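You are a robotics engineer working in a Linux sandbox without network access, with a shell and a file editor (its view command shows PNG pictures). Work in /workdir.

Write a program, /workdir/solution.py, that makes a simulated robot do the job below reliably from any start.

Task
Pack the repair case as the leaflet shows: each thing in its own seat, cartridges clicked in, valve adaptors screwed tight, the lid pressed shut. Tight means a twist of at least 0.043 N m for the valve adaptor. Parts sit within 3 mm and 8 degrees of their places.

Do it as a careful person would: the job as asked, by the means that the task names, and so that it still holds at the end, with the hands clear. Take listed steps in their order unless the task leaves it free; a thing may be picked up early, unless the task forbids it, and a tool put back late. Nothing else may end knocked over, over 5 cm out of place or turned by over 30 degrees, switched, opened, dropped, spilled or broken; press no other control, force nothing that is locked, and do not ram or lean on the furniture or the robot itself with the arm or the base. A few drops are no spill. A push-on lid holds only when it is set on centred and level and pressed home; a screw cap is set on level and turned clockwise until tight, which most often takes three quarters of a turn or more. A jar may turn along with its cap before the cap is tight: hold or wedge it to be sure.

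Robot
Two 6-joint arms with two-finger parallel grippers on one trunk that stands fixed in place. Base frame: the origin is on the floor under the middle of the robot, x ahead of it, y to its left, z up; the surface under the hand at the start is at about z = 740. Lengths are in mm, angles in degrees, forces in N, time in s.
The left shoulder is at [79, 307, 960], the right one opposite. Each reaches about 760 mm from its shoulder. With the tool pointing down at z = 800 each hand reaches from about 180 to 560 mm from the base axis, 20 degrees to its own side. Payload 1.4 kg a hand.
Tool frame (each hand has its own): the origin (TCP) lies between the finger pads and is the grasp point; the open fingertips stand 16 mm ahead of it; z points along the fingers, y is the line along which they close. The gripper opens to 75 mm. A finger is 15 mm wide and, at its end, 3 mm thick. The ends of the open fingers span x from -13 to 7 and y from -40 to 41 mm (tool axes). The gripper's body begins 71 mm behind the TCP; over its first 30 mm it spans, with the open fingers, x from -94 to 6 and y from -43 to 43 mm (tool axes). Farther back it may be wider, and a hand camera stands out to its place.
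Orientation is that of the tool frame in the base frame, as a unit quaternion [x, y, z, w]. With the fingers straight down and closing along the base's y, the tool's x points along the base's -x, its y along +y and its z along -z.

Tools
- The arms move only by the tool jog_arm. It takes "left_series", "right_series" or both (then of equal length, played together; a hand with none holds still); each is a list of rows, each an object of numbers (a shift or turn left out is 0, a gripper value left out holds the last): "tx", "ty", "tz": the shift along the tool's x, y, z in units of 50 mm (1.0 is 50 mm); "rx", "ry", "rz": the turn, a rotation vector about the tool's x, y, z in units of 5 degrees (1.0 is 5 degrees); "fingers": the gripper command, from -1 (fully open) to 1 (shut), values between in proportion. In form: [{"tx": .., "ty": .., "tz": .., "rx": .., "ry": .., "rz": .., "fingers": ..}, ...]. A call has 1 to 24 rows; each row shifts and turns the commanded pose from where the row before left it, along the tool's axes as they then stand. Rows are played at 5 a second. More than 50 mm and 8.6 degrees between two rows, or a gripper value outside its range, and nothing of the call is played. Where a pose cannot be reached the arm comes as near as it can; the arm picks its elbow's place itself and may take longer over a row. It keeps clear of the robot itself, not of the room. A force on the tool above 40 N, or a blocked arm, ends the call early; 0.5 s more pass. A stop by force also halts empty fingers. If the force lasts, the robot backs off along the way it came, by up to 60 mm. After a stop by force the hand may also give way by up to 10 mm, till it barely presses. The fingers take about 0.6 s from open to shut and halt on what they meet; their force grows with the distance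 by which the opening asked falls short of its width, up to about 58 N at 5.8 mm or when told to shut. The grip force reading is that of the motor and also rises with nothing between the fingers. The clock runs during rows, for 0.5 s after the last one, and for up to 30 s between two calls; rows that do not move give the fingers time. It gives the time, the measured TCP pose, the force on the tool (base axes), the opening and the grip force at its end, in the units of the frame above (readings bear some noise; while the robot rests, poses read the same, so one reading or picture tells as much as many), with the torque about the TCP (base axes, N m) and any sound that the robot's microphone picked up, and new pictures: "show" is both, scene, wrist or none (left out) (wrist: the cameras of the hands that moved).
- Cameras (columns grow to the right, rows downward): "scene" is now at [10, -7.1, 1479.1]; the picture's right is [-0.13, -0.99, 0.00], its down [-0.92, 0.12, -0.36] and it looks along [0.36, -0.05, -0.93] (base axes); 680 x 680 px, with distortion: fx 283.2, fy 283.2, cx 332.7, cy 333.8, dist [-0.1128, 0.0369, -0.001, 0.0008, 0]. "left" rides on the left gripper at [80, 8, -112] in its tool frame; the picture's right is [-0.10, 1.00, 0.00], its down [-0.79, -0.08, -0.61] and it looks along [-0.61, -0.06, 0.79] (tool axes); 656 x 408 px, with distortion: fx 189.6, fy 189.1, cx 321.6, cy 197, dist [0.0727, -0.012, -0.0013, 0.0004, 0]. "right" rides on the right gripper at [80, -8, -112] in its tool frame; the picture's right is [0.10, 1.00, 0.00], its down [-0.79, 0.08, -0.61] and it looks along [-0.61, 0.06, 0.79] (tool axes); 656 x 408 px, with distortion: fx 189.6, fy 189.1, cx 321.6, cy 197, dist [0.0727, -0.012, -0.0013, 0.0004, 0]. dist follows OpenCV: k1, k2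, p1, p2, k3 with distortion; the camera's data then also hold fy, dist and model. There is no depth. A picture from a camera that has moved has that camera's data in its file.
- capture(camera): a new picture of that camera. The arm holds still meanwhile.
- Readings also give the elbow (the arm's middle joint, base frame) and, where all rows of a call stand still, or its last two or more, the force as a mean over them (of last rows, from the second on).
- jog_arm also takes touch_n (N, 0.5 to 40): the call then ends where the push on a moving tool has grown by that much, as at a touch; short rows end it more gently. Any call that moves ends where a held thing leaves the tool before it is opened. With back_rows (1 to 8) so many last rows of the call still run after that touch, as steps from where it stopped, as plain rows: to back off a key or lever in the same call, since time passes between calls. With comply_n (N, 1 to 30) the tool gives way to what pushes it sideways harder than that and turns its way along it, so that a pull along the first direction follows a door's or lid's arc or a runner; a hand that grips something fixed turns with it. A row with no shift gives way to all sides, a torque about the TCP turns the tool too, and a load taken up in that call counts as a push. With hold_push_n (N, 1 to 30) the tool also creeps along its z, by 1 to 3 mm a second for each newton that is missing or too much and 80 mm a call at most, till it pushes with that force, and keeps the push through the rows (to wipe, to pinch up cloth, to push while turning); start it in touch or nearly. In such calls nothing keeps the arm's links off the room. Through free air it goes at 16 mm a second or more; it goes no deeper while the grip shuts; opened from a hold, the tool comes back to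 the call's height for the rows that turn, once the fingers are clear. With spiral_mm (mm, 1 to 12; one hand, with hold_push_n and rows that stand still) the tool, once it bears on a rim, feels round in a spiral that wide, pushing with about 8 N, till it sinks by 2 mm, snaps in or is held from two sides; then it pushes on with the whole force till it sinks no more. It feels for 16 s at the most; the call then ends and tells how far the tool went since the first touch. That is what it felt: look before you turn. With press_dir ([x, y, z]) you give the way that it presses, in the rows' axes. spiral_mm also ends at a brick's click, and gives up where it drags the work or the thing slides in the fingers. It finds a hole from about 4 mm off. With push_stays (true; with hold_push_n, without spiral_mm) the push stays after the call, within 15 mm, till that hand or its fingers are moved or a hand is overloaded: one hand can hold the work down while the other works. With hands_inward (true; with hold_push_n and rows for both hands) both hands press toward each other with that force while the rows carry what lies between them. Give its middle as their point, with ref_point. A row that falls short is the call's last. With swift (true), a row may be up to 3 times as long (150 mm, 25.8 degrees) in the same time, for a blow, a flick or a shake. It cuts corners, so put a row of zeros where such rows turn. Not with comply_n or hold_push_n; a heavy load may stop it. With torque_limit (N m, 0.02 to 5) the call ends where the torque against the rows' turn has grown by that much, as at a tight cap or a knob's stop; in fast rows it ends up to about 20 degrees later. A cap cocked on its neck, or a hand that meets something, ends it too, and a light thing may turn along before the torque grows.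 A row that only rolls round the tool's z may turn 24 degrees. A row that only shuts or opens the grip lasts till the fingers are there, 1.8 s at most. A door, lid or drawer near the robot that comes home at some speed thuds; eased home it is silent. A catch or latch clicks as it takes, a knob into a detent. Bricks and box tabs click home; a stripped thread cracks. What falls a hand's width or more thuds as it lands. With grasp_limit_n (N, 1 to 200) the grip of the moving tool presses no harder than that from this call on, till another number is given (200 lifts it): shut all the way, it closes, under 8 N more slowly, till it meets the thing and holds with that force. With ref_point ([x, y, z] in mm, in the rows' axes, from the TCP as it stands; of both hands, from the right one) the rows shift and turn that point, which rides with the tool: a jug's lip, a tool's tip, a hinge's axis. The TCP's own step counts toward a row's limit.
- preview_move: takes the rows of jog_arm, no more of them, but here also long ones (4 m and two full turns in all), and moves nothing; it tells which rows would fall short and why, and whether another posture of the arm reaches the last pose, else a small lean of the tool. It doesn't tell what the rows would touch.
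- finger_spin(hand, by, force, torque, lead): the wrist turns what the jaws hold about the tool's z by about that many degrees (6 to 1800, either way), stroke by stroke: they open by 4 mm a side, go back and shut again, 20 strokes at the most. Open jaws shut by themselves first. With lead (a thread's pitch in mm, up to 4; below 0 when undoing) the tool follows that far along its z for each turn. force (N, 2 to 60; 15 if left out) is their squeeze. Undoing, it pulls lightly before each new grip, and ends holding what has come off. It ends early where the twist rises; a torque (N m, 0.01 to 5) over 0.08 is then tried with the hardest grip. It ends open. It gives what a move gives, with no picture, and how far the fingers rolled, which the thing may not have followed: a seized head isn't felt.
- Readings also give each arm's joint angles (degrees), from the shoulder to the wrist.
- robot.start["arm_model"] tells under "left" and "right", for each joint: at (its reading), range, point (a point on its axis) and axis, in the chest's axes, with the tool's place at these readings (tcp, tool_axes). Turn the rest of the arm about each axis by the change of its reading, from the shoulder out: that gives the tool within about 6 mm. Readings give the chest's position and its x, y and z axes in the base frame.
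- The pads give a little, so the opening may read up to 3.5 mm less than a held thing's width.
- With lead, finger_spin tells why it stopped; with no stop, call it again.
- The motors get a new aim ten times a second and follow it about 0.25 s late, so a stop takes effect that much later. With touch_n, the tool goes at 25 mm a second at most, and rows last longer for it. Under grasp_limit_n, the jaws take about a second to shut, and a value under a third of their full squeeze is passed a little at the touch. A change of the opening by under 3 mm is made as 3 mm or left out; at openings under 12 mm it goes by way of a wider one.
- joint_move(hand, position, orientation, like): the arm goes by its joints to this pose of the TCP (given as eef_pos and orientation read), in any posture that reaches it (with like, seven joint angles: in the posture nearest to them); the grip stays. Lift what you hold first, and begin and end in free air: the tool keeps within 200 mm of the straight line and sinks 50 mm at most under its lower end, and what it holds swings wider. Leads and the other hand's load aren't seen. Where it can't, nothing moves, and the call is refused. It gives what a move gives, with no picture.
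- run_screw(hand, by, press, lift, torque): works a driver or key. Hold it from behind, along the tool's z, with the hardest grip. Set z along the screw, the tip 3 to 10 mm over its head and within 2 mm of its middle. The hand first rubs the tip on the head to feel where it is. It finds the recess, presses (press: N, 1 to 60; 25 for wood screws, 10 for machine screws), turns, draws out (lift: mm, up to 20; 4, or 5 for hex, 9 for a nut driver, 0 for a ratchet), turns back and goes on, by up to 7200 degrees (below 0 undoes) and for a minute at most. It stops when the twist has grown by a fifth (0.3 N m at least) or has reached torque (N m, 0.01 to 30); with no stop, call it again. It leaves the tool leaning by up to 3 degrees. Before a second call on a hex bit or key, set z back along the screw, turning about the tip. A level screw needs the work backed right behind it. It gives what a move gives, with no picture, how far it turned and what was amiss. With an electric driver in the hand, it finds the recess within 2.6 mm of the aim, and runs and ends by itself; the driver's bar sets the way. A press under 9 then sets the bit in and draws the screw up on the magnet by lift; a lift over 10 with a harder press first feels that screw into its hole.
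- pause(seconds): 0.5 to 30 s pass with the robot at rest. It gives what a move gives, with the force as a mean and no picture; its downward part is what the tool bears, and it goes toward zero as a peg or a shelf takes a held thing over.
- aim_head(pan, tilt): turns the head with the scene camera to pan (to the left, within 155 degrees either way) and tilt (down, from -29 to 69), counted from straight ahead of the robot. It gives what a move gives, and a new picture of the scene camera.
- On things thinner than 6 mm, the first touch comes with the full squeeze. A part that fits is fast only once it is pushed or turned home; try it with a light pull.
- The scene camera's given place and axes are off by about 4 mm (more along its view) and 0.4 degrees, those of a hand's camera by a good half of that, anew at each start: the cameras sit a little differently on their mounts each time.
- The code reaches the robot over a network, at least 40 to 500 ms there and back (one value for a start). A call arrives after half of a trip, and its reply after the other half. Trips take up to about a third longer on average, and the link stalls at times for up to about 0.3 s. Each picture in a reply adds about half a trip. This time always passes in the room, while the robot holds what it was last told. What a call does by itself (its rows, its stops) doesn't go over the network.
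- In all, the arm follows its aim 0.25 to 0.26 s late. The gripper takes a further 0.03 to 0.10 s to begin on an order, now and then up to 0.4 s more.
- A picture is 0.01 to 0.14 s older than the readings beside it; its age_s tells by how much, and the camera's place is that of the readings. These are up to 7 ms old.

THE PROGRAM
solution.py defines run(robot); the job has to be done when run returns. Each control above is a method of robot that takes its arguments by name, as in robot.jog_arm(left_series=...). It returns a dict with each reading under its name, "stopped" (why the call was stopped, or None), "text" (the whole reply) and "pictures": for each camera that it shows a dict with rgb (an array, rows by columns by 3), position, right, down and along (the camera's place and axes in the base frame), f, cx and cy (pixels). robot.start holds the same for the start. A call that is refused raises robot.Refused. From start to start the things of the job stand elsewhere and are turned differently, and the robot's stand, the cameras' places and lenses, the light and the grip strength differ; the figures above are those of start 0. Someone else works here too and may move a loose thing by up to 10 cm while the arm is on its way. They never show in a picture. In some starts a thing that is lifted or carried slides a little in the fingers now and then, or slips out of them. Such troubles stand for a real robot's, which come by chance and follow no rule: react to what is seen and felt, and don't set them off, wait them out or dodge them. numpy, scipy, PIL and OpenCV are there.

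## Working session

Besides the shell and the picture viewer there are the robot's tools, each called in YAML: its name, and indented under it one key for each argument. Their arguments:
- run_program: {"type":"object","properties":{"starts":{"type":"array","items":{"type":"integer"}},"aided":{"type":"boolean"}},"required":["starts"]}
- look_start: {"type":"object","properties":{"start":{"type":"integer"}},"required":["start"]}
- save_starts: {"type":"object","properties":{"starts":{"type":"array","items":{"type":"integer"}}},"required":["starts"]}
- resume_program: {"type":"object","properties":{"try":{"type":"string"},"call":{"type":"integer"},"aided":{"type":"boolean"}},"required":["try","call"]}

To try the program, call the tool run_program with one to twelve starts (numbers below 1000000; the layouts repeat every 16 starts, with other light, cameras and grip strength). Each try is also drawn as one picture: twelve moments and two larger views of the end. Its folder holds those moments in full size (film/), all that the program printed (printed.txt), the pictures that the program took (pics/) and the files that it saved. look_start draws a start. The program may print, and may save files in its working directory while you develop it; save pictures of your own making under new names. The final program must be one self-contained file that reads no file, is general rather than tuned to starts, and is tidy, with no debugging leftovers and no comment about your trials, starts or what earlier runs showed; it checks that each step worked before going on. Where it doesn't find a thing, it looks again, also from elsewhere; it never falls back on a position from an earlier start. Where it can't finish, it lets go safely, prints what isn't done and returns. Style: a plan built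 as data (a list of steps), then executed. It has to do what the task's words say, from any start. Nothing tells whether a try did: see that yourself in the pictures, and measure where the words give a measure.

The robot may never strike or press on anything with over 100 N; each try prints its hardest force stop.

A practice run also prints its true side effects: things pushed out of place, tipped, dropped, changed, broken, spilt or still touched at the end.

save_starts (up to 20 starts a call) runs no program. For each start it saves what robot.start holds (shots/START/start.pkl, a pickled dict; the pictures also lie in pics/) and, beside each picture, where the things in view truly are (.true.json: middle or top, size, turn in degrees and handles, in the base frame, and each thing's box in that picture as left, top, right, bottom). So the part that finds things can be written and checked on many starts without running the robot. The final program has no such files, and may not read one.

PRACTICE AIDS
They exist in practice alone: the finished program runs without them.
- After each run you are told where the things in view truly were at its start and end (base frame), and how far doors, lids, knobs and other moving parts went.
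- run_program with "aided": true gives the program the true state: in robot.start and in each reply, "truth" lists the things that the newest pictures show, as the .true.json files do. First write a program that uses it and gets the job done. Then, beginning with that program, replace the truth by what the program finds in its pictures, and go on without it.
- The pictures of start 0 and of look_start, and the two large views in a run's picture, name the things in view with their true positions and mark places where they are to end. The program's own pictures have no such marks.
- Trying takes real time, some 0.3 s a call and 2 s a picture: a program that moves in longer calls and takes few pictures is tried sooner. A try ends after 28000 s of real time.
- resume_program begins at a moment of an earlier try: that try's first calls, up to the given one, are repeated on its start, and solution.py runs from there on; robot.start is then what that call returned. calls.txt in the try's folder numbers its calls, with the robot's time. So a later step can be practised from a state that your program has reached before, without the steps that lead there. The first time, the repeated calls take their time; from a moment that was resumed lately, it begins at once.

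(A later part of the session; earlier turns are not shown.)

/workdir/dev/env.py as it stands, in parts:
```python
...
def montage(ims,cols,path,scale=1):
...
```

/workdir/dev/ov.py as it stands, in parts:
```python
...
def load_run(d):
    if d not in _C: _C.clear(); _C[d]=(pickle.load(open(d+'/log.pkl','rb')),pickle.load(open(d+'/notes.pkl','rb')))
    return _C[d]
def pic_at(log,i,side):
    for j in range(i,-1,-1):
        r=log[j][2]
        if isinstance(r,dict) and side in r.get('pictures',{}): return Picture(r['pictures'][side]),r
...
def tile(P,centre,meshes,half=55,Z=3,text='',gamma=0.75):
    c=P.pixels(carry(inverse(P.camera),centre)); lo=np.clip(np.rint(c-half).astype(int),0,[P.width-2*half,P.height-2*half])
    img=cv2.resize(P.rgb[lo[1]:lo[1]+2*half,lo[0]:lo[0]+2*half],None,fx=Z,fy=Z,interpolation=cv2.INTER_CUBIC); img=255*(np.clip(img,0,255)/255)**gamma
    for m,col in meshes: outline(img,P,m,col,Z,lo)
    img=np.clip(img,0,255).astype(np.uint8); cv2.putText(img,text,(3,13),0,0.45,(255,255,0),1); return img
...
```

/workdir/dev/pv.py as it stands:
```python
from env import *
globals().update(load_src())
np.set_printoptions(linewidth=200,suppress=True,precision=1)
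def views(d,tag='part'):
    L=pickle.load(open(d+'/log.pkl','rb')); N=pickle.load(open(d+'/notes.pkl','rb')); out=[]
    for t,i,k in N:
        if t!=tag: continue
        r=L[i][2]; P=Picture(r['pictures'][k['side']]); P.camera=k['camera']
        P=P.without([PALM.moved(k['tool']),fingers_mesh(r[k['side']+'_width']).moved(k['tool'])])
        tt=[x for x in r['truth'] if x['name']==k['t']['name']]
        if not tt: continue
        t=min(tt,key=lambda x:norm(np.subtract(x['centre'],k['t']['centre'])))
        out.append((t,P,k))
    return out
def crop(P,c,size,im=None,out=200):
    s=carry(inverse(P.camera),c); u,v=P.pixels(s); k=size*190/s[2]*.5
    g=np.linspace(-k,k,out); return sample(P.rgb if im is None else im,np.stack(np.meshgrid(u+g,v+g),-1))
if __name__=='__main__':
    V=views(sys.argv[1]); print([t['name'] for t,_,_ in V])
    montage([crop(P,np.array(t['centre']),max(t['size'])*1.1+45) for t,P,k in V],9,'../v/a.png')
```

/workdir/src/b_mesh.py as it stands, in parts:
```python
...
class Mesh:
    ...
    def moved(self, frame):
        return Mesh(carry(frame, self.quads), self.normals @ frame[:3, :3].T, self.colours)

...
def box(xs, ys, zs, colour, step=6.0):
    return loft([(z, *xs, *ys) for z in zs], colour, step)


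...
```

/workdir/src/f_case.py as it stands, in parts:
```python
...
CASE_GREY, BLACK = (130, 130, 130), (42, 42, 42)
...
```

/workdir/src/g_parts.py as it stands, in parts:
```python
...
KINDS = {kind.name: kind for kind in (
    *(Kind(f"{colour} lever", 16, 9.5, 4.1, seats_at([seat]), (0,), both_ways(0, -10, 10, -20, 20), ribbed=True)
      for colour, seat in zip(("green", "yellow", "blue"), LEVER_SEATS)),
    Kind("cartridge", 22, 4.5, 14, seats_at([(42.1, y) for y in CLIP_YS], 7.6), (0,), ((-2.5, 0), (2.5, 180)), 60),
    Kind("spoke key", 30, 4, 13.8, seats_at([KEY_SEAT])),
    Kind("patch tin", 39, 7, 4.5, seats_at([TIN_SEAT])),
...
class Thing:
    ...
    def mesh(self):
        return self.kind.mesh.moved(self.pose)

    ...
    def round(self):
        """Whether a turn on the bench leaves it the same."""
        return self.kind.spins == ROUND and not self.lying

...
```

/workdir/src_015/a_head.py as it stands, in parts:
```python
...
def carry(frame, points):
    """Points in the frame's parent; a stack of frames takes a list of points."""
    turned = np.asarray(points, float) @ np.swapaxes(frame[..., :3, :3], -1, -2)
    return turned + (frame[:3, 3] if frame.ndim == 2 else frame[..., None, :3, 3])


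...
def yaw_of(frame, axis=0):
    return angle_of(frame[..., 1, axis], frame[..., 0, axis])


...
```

```bash
cd /workdir/dev; cat ov.py env.py; ls ../runs/018_start10 ../runs/018_start10/pics | head -70 | tr '\n' ' '
```

```text
from env import *
import numpy as np, cv2
np.set_printoptions(linewidth=220,suppress=True,precision=1)
globals().update(load_src())
_C={}
def load_run(d):
    if d not in _C: _C.clear(); _C[d]=(pickle.load(open(d+'/log.pkl','rb')),pickle.load(open(d+'/notes.pkl','rb')))
    return _C[d]
def pic_at(log,i,side):
    for j in range(i,-1,-1):
        r=log[j][2]
        if isinstance(r,dict) and side in r.get('pictures',{}): return Picture(r['pictures'][side]),r
def outline(img,P,mesh,col,Z,lo):
    Q=object.__new__(Picture); vars(Q).update(vars(P)); Q.matrix=P.matrix.copy(); Q.matrix[:2]*=Z; Q.matrix[:2,2]+=(Z-1)/2-np.array(lo)*Z; Q.height,Q.width=img.shape[:2]
    d=draw(Q,mesh.moved(inverse(P.camera)),2,1)
    if d is None: return
    g=(d.colour.sum(2)/3+200*d.cover).astype(np.float32); e=(np.abs(cv2.Sobel(g,-1,1,0,ksize=1))+np.abs(cv2.Sobel(g,-1,0,1,ksize=1)))>22
    e=e&(d.cover>0.5)
    img[d.window][e]=0.4*img[d.window][e]+0.6*np.array(col)
def tile(P,centre,meshes,half=55,Z=3,text='',gamma=0.75):
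    c=P.pixels(carry(inverse(P.camera),centre)); lo=np.clip(np.rint(c-half).astype(int),0,[P.width-2*half,P.height-2*half])
    img=cv2.resize(P.rgb[lo[1]:lo[1]+2*half,lo[0]:lo[0]+2*half],None,fx=Z,fy=Z,interpolation=cv2.INTER_CUBIC); img=255*(np.clip(img,0,255)/255)**gamma
    for m,col in meshes: outline(img,P,m,col,Z,lo)
    img=np.clip(img,0,255).astype(np.uint8); cv2.putText(img,text,(3,13),0,0.45,(255,255,0),1); return img
def tiles(d,ids,case=False,half=55,Z=3,raw=False):
    log,notes=load_run(d); out=[]
    for t,i,k in notes:
        if i in ids and 'camera' in k:
            P,r=pic_at(log,i,k['side']); P.camera=k['camera']; K=KINDS[k['kind']]
            ms=[(K.mesh.moved(k['found']),(255,0,255))]+([(CASE_MESH.moved(k['case']),(0,255,255))] if case and 'case' in k else [])
            c=carry(k['found'],K.centre)
            if raw: out.append(tile(P,c,[],half,Z,f"{t}{i}"))
            out.append(tile(P,c,ms,half,Z,f"{t}{i} {k['score']:.2f}"))
    return out
if __name__=='__main__':
    a=sys.argv; ids=[int(x) for x in a[2:] if x.isdigit()]
    montage(tiles(a[1],ids,'case' in a,raw='raw' in a),4,'/workdir/v/ov.png')
import glob,pickle,sys,os
from PIL import Image
def load_src(*names):
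    g={}
    import types
    m=types.ModuleType('sol'); sys.modules['sol']=m; m.MARKS=[]; m.mark=lambda tag,**k: m.MARKS.append((tag,k))
    for f in sorted(glob.glob('/workdir/src/*.py')):
        if names and os.path.basename(f)[0] not in names: continue
        exec(compile(open(f).read(),f,'exec'),m.__dict__)
    return {k:v for k,v in m.__dict__.items() if not k.startswith('__')}
def montage(ims,cols,path,scale=1):
    import numpy as np
    ims=[Image.fromarray(np.clip(i,0,255).astype('uint8')) for i in ims]
    if scale!=1: ims=[i.resize((int(i.width*scale),int(i.height*scale)),Image.BICUBIC) for i in ims]
    w=max(i.width for i in ims); h=max(i.height for i in ims)
    M=Image.new('RGB',(w*cols,h*((len(ims)+cols-1)//cols)))
    for k,i in enumerate(ims): M.paste(i,((k%cols)*w,(k//cols)*h))
    M.save(path)
../runs/018_start10: calls.txt film film.png log.pkl notes.pkl pics printed.txt solution.py  ../runs/018_start10/pics: 000_left.json 000_left.png 000_right.json 000_right.png 000_scene.json 000_scene.png 009_scene.json 009_scene.png 012_left.json 012_left.png 014_left.json 014_left.png 017_left.json 017_left.png 019_left.json 019_left.png 020_left.json 020_left.png 024_left.json 024_left.png 028_left.json 028_left.png 032_left.json 032_left.png 036_left.json 036_left.png 039_left.json 039_left.png 045_right.json 045_right.png 047_right.json 047_right.png 050_right.json 050_right.png 052_right.json 052_right.png 053_right.json 053_right.png 057_right.json 057_right.png 061_right.json 061_right.png 065_right.json 065_right.png 068_right.json 068_right.png 072_right.json 072_right.png 078_left.json 078_left.png 082_left.json 082_left.png 088_right.json 088_right.png 092_right.json 092_right.png 111_right.json 111_right.png 116_right.json 
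```

```bash
cd /workdir/dev; cat > /tmp/a.py <<'E'
from ov import *
log,notes=load_run('../runs/018_start10')
ims=[]
for i in (67,71,87,91,98,103):
    P,r=pic_at(log,i,'right'); ims.append(255*(np.clip(P.rgb,0,255)/255)**0.75)
    print(i,[(t['name'],np.round(t.get('middle',t.get('top'))).tolist()) for t in r.get('truth',[]) if abs(t.get('middle',t.get('top'))[0]-260)<90 and abs(t.get('middle',t.get('top'))[1]+300)<150])
montage(ims,2,'/workdir/v/a.png')
E
PYTHONPATH=. python3 /tmp/a.py
```

```text
Traceback (most recent call last):
  File "/tmp/a.py", line 1, in <module>
    from ov import *
  File "/workdir/dev/ov.py", line 2, in <module>
    import numpy as np, cv2
ModuleNotFoundError: No module named 'cv2'
```

View /workdir/v/a.png

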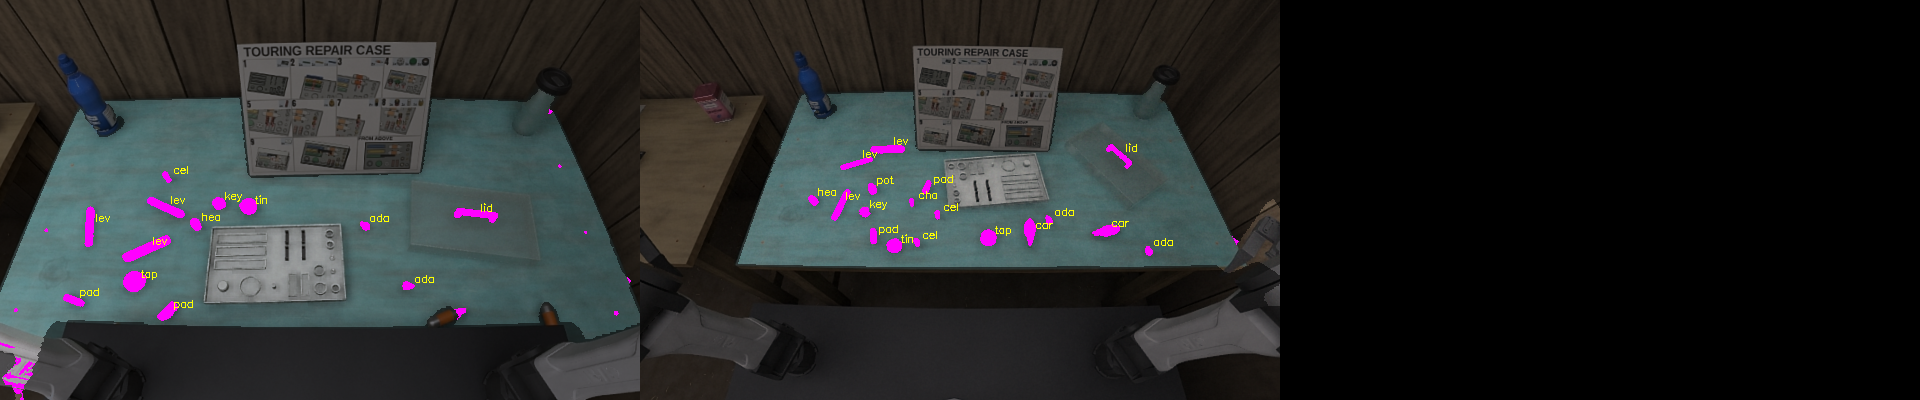

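```bash
cd /workdir/dev; cp /tmp/a.py tmp.py; python3 tmp.py
```

```text
Traceback (most recent call last):
  File "/workdir/dev/tmp.py", line 6, in <module>
    print(i,[(t['name'],np.round(t.get('middle',t.get('top'))).tolist()) for t in r.get('truth',[]) if abs(t.get('middle',t.get('top'))[0]-260)<90 and abs(t.get('middle',t.get('top'))[1]+300)<150])
                                                                                                           ~~~~~~~~~~~~~~~~~~~~~~~~~~~~^^^
TypeError: 'NoneType' object is not subscriptable
```

View /workdir/v/a.png

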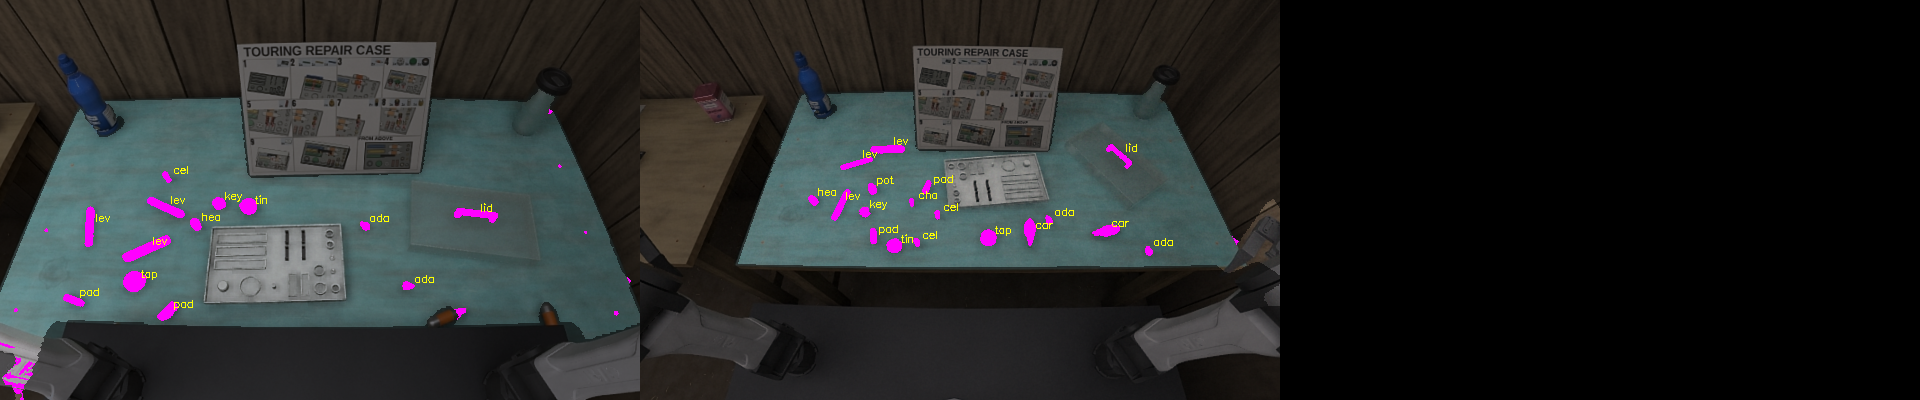

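```bash
cd /workdir/dev; sed -i '/print(i,/d' tmp.py; echo "print(log[87][2]['truth'][:2]); print([ (t.get('name'),t.get('middle_mm')) for t in log[87][2]['truth']]); print(log[88][2]['text'][-500:])" >> tmp.py; python3 tmp.py | cut -c1-900
```

```text
[{'name': 'repair case', 'centre': [353.0, -64.0, 751.0], 'size': [288.0, 174.0, 22.0], 'yaw': -90.0, 'tilt': 0, 'foot_top_z': [740.0, 762.0]}, {'name': 'tyre lever', 'centre': [428.0, 326.0, 746.0], 'size': [104.0, 16.0, 13.0], 'yaw': -84.0, 'tilt': 0, 'foot_top_z': [740.0, 753.0]}]
[('repair case', None), ('tyre lever', None), ('tyre lever', None), ('tyre lever', None), ('rim tape', None), ('patch tin', None), ('round spoke key', None), ('brake pad', None), ('brake pad', None), ('glue pot', None), ('marking chalk', None), ('inflator head', None), ('lamp cell', None), ('lamp cell', None), ('gas cartridge', None), ('gas cartridge', None)]
9]
right_eef_pos: [317.7, -262.2, 775.7]
right_orientation: [-0.14, 0.99, 0.007, 0.017]
right_ft_force: [-2.0, 0.5, 8.7]
right_moment: [-0.18, -0.35, 0.02]
right_width: 31.7
right_grip_force: 0.2
right_joint angles: [9.1, 23.4, 0.0, 127.6, 27.1, 89.3, -7.0]
right_elbow: [182.8, -280.0, 1202.0]
right joints allow a turn about the tool's z of: [130.0, -110.0]
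chest position: [-0.1, 0.1, 959.9]
chest axes: [[1.0, 0.0, 0.0001], [0.0, 1.0, -0.0001], [-0.0001, 0.0001, 1.0]]
head pan, tilt: [0.0, 59.9]
```

View /workdir/v/a.png

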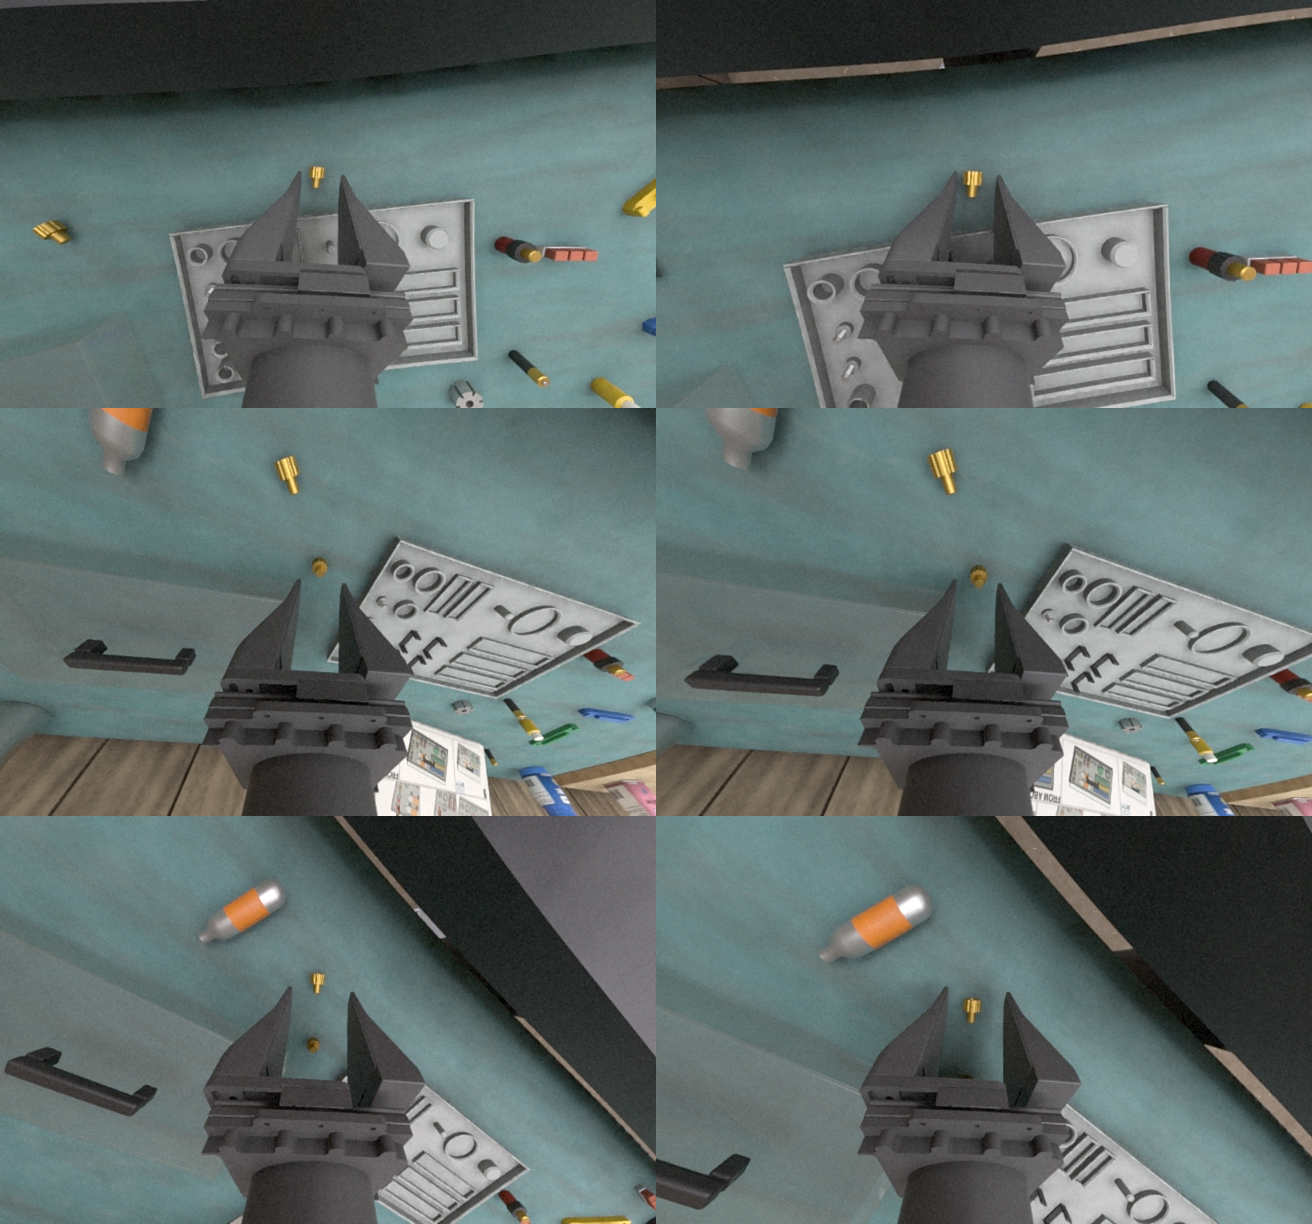

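```bash
cd /workdir/dev; cat > tmp.py <<'E'
from ov import *
ims=[]
for s in (10,7,3,13):
    log,notes=load_run(f'../runs/018_start{s}')
    n=0
    for t,i,k in notes:
        if t=='lidview':
            P,r=pic_at(log,i,k['side']); P.camera=k['camera']; K=KINDS['lid']
            if n==0: print(s,k['found'][:3,3],yaw_of(k['found']),[(x['centre'],x['yaw'],x['size']) for l in log if isinstance(l[2],dict) for x in l[2].get('truth',[]) if 'lid' in x['name']][:1])
            if n<3: ims.append(tile(P,carry(k['found'],K.centre),[(K.mesh.moved(k['found']),(255,0,255)),(box((-140.5,140.5),(-83.5,83.5),(0,38),BLACK,500).moved(k['found']),(255,255,0))],150,2,f'{s} {i}'))
            n+=1
montage(ims,3,'/workdir/v/a.png',0.8)
E
python3 tmp.py
```

```text
10 [ 452.1 -396.9  740. ] 98.00000000000001 []
7 [ 423.7 -359.   740. ] 82.0 [([380.0, -438.0, 771.0], -98.0, [281.0, 167.0, 62.0])]
3 [ 475.1 -472.4  740. ] 165.0 []
13 [ 464.1 -421.9  740. ] 86.0 []
```

View /workdir/v/a.png

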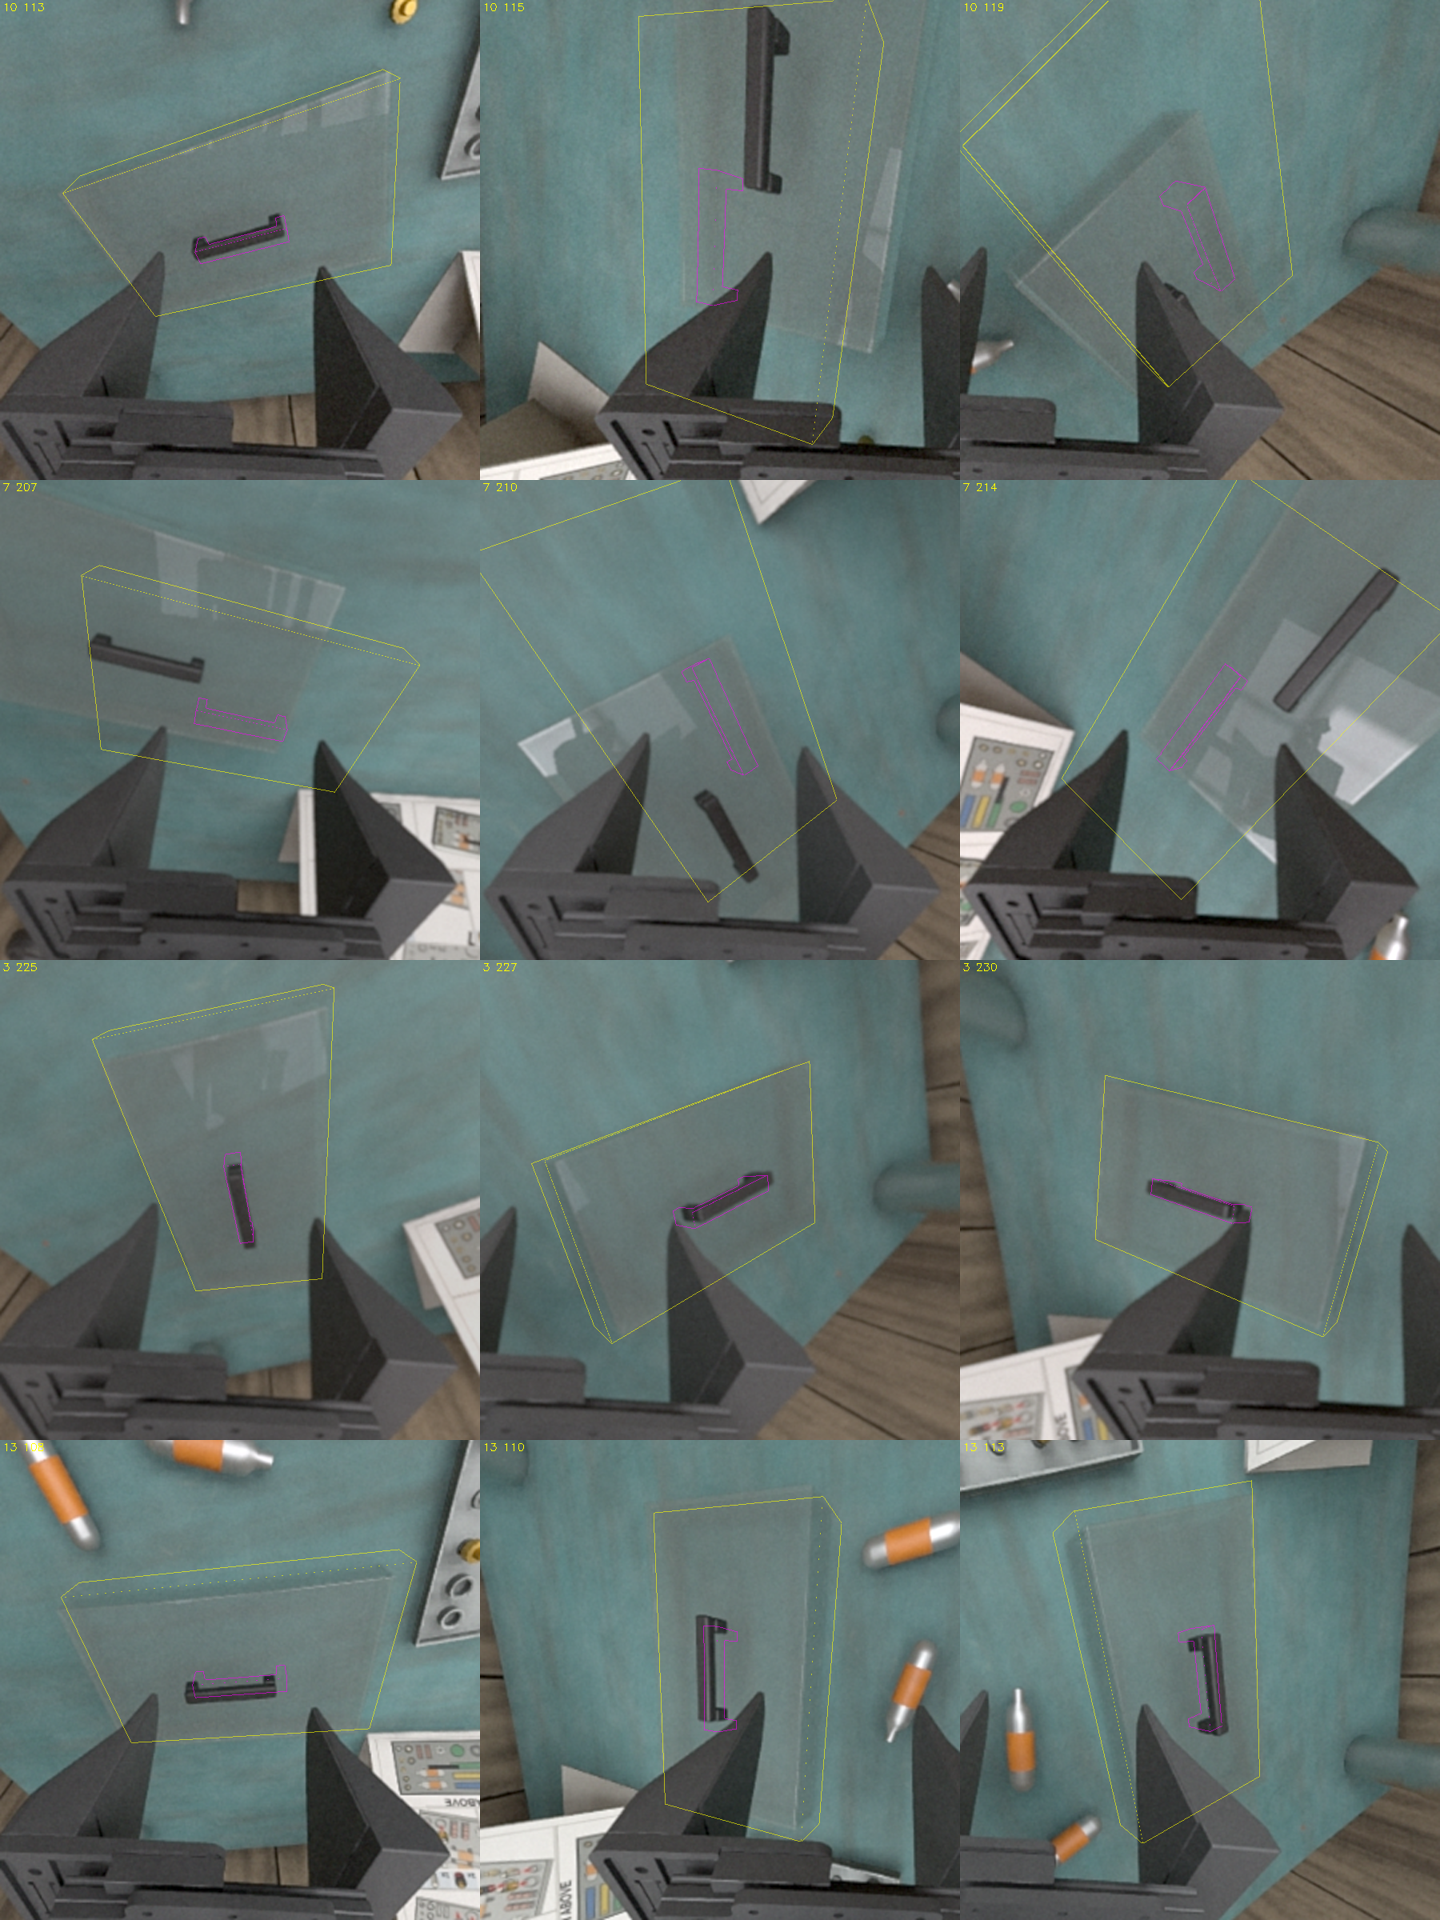

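```bash
cd /workdir/dev; tail -qn 3 ../runs/018_start*/printed.txt | cut -c1-200; for s in 10 7 3 13; do tail -n1 ../runs/018_start$s/calls.txt | cut -c1-100; done; cat pfit.py | head -60; python3 show.py ../runs/018_start13 lid -v | fold -w 200
```

```text
the fingers missed the valve adaptor
the lid is not where it was
real 335 cpu 35
0 {'by': 360, 'force': 15, 'lead': 1.0, 'torque': 0.06} 374 the grip shut on nothing ['fingers rolled: 4.0', 'strokes: 1', 'stopped: the grip shut on nothing']
the valve adaptor is not where it was
real 575 cpu 35
1 {'by': 360, 'force': 8, 'lead': 1.0} 618 the arm has no room for the strokes ['fingers rolled: 3.0', 'strokes: 3', 'stopped: the arm has no room for the strokes']
the case is not where it was
real 937 cpu 48
1 {'by': 360, 'force': 8, 'lead': 1.0} 769 the arm has no room for the strokes ['fingers rolled: 3.0', 'strokes: 3', 'stopped: the arm has no room for the strokes']
the lid is not where it was
real 935 cpu 51
130 324.2 s aim_head
224 833.3 s aim_head
261 730.4 s aim_head
173 536.1 s aim_head
from pv import *
ALONG_X=turn_y(90)
def bar(sections,colour): return loft([(x,-top,0,-h,h) for x,h,top in sections],colour).moved(ALONG_X)
def lever(p,c):
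    t,r0,r1,rw,rt,hx,hw,hole,hr=p
    return joined([bar([(-52,5.5,t),(-49.5,8,t),(hole-hr,8,t)],c[0]),bar([(hole+hr,8,t),(49.5,8,t),(52,5.5,t)],c[0]),
      box((hole-hr,hole+hr),(hr,8),(0,t),c[0]),box((hole-hr,hole+hr),(-8,-hr),(0,t),c[0]),box((hole-hr,hole+hr),(-hr,hr),(0,t-2),c[1]),
      box((r0,r1),(-rw,rw),(t,rt),c[0]),box((hx,51.5),(-hw,hw),(t,13),c[0])])
def L(o,c,**k): return lathe([(r,z,c[i]) for r,z,i in o],**k)
def tape(p,c): return L([(p[1],0,0),(p[0],0,0),(p[0],16,0),(p[2],16,1),(p[1],16,2),(p[1],0,3)],c,sides=28)
def tin(p,c): return L([(0,0,0),(p[0],0,0),(p[0],p[1],0),(p[2],p[1],1),(p[2],17,1),(0,17,2)],c,sides=28)
def key(p,c): return L([(p[1],0,0),(p[0],0,0),(p[0],12,0),(p[1],12,1),(p[1],0,2)],c,sides=24)
def pad(p,c):
    h,w,l,g=p; b=(2*l-2*g)/3
    return joined([box((-5.5,5.5),(-21,21),(0,h),c[0])]+[box((-w,w),(y-b/2,y+b/2),(h,15),c[1]) for y in(-b-g,0,b+g)])
def glue(p,c): return L([(0,0,0),(10,0,0),(10,p[0],0),(p[1],p[2],1),(p[1],31,2),(0,31,3)],c)
def chalk(p,c): return L([(0,0,0),(p[0],0,0),(p[0],30,0),(0,30,1)],c,sides=16)
def head(p,c): return L([(0,0,0),(p[0],0,0),(p[0],p[1],0),(p[2],p[1],1),(p[2],p[3],1),(p[4],p[3],2),(p[4],30,3),(0,30,4)],c)
def cell(p,c): return L([(0,0,0),(6,0,0),(6,p[0],0),(6,p[1],1),(p[2],p[1],2),(p[2],30,3),(0,30,3)],c,sides=16)
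def cart(p,c): return L([(0,-44,0),(5.5,-42.5,0),(9.5,-38.5,0),(11,-33,0),(11,p[0],0),(11,p[1],1),(11,p[2],0),(p[3],(p[2]+p[4])/2,0),(p[5],p[4],0),(p[5],44,0),(0,44,0)],c).moved(shift(z=11)@ALONG_X)
def adaptor(p,c): return L([(p[3],p[0]-3,2),(p[3],0,2),(p[1],0,1),(p[1],p[0],0),(p[2],p[0],1),(p[2],20,0),(0,20,1)],c,sides=16).moved(shift(-10,0,7.3)@ALONG_X)
LP=[8,-30,30,4,11,47,5,-43,3]
M=dict(blue=(lever,LP,[(60,95,185),(15,25,50)]),yellow=(lever,LP,[(205,160,35),(50,40,10)]),green=(lever,LP,[(45,125,65),(15,35,20)]),
 tape=(tape,[21,11.65,12.8],[(35,35,35),(55,55,55),(150,110,70),(80,60,40)]),tin=(tin,[18.8,11,19.5],[(130,130,130),(45,110,55),(70,130,80)]),key=(key,[14.7,4.45],[(110,110,110),(150,150,150),(50,50,50)]),
 pad=(pad,[4,4.7,20,1.5],[(170,170,170),(170,80,60)]),glue=(glue,[21,7.5,23],[(170,135,30),(190,150,35),(180,180,180),(205,205,205)]),chalk=(chalk,[6],[(200,200,195),(210,210,205)]),
 head=(head,[8.9,12,10.3,20,5.5],[(110,30,25),(35,35,35),(60,60,60),(140,105,40),(200,155,65)]),cell=(cell,[20,29,2.3],[(35,35,35),(140,110,40),(190,150,65),(190,190,190)]),
 cart=(cart,[-27,10,16,9,30,4.3],[(140,140,140),(200,100,35)]),adaptor=(adaptor,[11,7.3,3.5,3.2],[(170,135,50),(140,110,40),(60,45,15)]))
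NM={'rim tape':'tape','patch tin':'tin','round spoke key':'key','brake pad':'pad','marking chalk':'chalk','glue pot':'glue','inflator head':'head','lamp cell':'cell','gas cartridge':'cart','valve adaptor':'adaptor'}
def collect(dirs):
    V={}
    for d in dirs:
      for t,P,k in views(d):
        T=shift(t['centre'][0],t['centre'][1],740)@turn_z(t['yaw']); best=None
        for n in (['blue','yellow','green'] if 'lever' in t['name'] else [NM[t['name']]]):
          for fl in ((0,180) if n in('blue','yellow','green','adaptor','cart') else (0,)):
            f,p,c=M[n]; pa=painter(f(p,c)); v=slide(P,pa,P.view_of(T@turn_z(fl)),2,40); rz=.01 if n not in('blue','yellow','green','adaptor','cart','pad') else 8
            m=match(P,pa,v,[15,15,4,.1,.1,rz],(2,1.2,.8,.7))
            e=to_six(inverse(T@turn_z(fl))@P.camera@m.view); m.view=P.view_of(T@turn_z(fl)@shift(*e[:3])@turn_z(e[5]*(rz>1)))
            m=match(P,pa,m.view,[15,15,6,.1,.1,rz],(1.2,.8,.7))
            if best is None or m.score>best[0].score: best=m,n,fl
        m,n,fl=best; e=(P.camera@m.view)[:3,3]-T[:3,3]; print(n,fl,round(m.score,2),e,k['side'],end=' | ')
        if m.score>.5: V.setdefault(n,[]).append([P,m.view])
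    return V
if __name__=='__main__':
    V=collect(sys.argv[1:]); pickle.dump({n:[(vars(P),v) for P,v in x] for n,x in V.items()},open('pv.pkl','wb'))

begin105 kind=lid | plan118 cost=1.4 side=right direct tilt=.0 | thing122 0.86 [7.5 -11.9 -7.3 -.0 .0 .3] | touch125 rise=1.8 side=right elbow=78 lean=.2 finely | thing126 0.84 [-.2 -1.6 -1.7 -.0 .0 .
1] | shut128 opening=13.8 off=-.3 -.1 tips=38 | load131 0.83 [-.1 -1.7 -.6 -1.2 -.2 -.2] | case134 0.68 [-.7 3.2 1.1 .6 .3 -.2] | held134 0.15/0.26@1 | over134 gap=4.7 change=.0 1.2 .0 -2.0 1.6 -.4 le
an=.3 | case141 0.65 [-1.1 .2 -.3 -.7 .1 .0] | held141 0.06/0.16@1 | case143 0.61 [.2 -.7 .0 .4 .1 .0] | sunk143 gap=-9.2 joints=37 41 91 48 91 -55 off=1.5 -.1 -7.4 .2 -.6 .1 text=[] | held143 0.13 | 
press145 F=6.0 off=1.5 -.1 -7.7 .2 -.6 .1 text=[] | press147 F=14.0 off=1.6 -.4 -7.8 .1 -.7 .1 text=[] | press149 F=22 off=1.6 -.4 -7.8 .1 -.6 .1 text=[] | press151 F=30 off=1.4 -.3 -7.8 .1 -.6 .2 tex
t=[] | press153 F=37 off=2.0 -.7 -8.1 .0 -.7 .1 text=[] | case154 0.61 [.6 -.4 -.5 -.0 -.1 -.1] | pressed154 off=1.5 -.1 -7.4 .1 -.6 .2 | case156 0.67 [-.2 1.1 .5 -.4 .0 .1] | held156 0.09/0.15@2 | ca
se158 0.61 [.4 -.5 -.0 .7 -.0 -.1] | sunk158 gap=-9.5 joints=37 41 91 48 91 -55 off=-1.8 .9 -9.1 .1 .1 .2 text=[] | held158 0.12/0.15@2 | press160 F=6.0 off=-2.5 .4 -9.5 -.0 .3 .1 text=[] | press162 F
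=14.0 off=-2.2 -.2 -10.8 -.1 .4 .1 text=[] | press164 F=22 off=-1.9 .2 -10.8 -.1 .4 .0 text=[] | press166 F=30 off=-1.4 .4 -12.0 -.1 .4 .1 text=['heard: snap'] | case167 0.63 [-.5 -.3 -.2 -.2 .2 .1] |
 pressed167 off=-.9 .7 -11.8 .1 .3 -.0 | done170 | 
```

```bash
cd /workdir/dev; cat pfit2.py | head -40; cat > tmp.py <<'E'
from ov import *
log,notes=load_run('../runs/018_start13')
ims=[]
for t,i,k in notes:
    if i in (122,126,131,170) and 'camera' in k and 'found' in k:
        P,r=pic_at(log,i,k['side']); P.camera=k['camera']; K=KINDS['lid']
        ims.append(tile(P,carry(k['found'],K.centre),[],80,4,f'{t} {i}'))
        ims.append(tile(P,carry(k['found'],K.centre),[(K.mesh.moved(k['found']),(255,0,255))],80,4,f'{t} {i}'))
montage(ims,4,'/workdir/v/a.png',0.7)
E
python3 tmp.py
```

```text
from pfit import *
def full(x,d): Z=np.zeros((408,656,3),'f4'); Z[d.window]=x; return Z
def gather(dirs):
    V={}
    for d in dirs:
      for t,P,k in views(d):
        T=shift(t['centre'][0],t['centre'][1],740)@turn_z(t['yaw']); best=None
        for n in (['blue','yellow','green'] if 'lever' in t['name'] else [NM[t['name']]]):
          for fl in ((0,180) if n in('blue','yellow','green','adaptor','cart') else (0,)):
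            f,p,c=M[n]; m=match(P,painter(f(p,c)),P.view_of(T@turn_z(fl)),[4,4,1,.05,.05,1],(2.5,1.5,1,.7))
            if best is None or m.score>best[0].score: best=m,n,fl
        m,n,fl=best
        if m.score>.5: V.setdefault(n,[]).append([P,m.view,P.view_of(T@turn_z(fl))])
    return V
def fit(n,V,p,c,iters=5):
    f=M[n][0]; p=np.array(p,float); p0=p.copy(); c=np.array(c,float); k=len(p)
    for it in range(iters):
        mesh=f(p,c); H=np.eye(k)/2**2; g=-(p-p0)/2**2; sc=[]; A=[]; b=[]
        for x in V:
            P,v,v0=x; m=match(P,painter(mesh),v,[4,4,1,.05,.05,1],(.8,.7),v0); x[1]=v=m.view; sc.append(m.score)
            d,want,real,us=compare(P,painter(mesh),v,.7); W=full(want,d); U=full(us[...,None]*1.,d)[...,0]>0; R=full(real,d); cols=[]
            for j in range(k+3):
                a=[]
                for h in(.4,-.4):
                    d2,w2,_,_=compare(P,painter(f(p+h*np.eye(k)[j],c) if j<k else mesh),v if j<k else v@pose(h*np.eye(3)[j-k]),.7); a.append(full(w2,d2)[U].ravel())
                cols.append((a[0]-a[1])/.8)
            Jc=np.array(cols).T; e=(R[U]*np.sqrt((W[U]**2).sum()/(R[U]**2).sum())-W[U]).ravel(); wt=1/(1+(e/.1)**2)/.1**2/10
            h=(Jc.T*wt)@Jc; gg=(Jc.T*wt)@e; pr=np.diag([1/16,1/16,1]); h[k:,k:]+=pr; gg[k:]-=pr@to_six(inverse(v0)@v)[:3]
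            s=h[:k,k:]@np.linalg.inv(h[k:,k:]); H+=h[:k,:k]-s@h[k:,:k]; g+=gg[:k]-s@gg[k:]
            base=[]
            for j in range(len(c)):
                dj=draw(P,f(p,np.eye(len(c))[j][:,None]*np.ones(3)).moved(v)); base.append(cv2.GaussianBlur(dj.colour[...,0],(0,0),.9))
            cov=cv2.GaussianBlur(dj.cover,(0,0),.9); ok=(cov>.6)&~P.hidden[dj.window]; rgb=P.rgb[dj.window]; gr=np.median(rgb[(dj.cover==0)&~P.hidden[dj.window]],0)
            A.append(np.stack(base,-1)[ok]); b.append((rgb-gr*(1-cov[...,None]))[ok]*np.sqrt(93/gr.mean()))
        p+=np.clip(np.linalg.solve(H,g),-1.5,1.5); A=np.vstack(A); c=np.clip(np.linalg.solve(A.T@A+.5*np.eye(len(c)),A.T@np.vstack(b)+.5*c),8,255)
    print(n,len(V),np.round(sc,2).tolist(),'p',p.round(1).tolist(),'c',c.round().astype(int).tolist(),flush=True); return p,c
if __name__=='__main__':
    V=gather(sys.argv[1:]); ims=[]
    for n,v in V.items():
        p,c=fit(n,v,*M[n][1:]); mesh=M[n][0](p,c); cen=(mesh.corners().max(0)+mesh.corners().min(0))/2; sz=np.ptp(mesh.corners(),axis=0).max()*1.1+18
```

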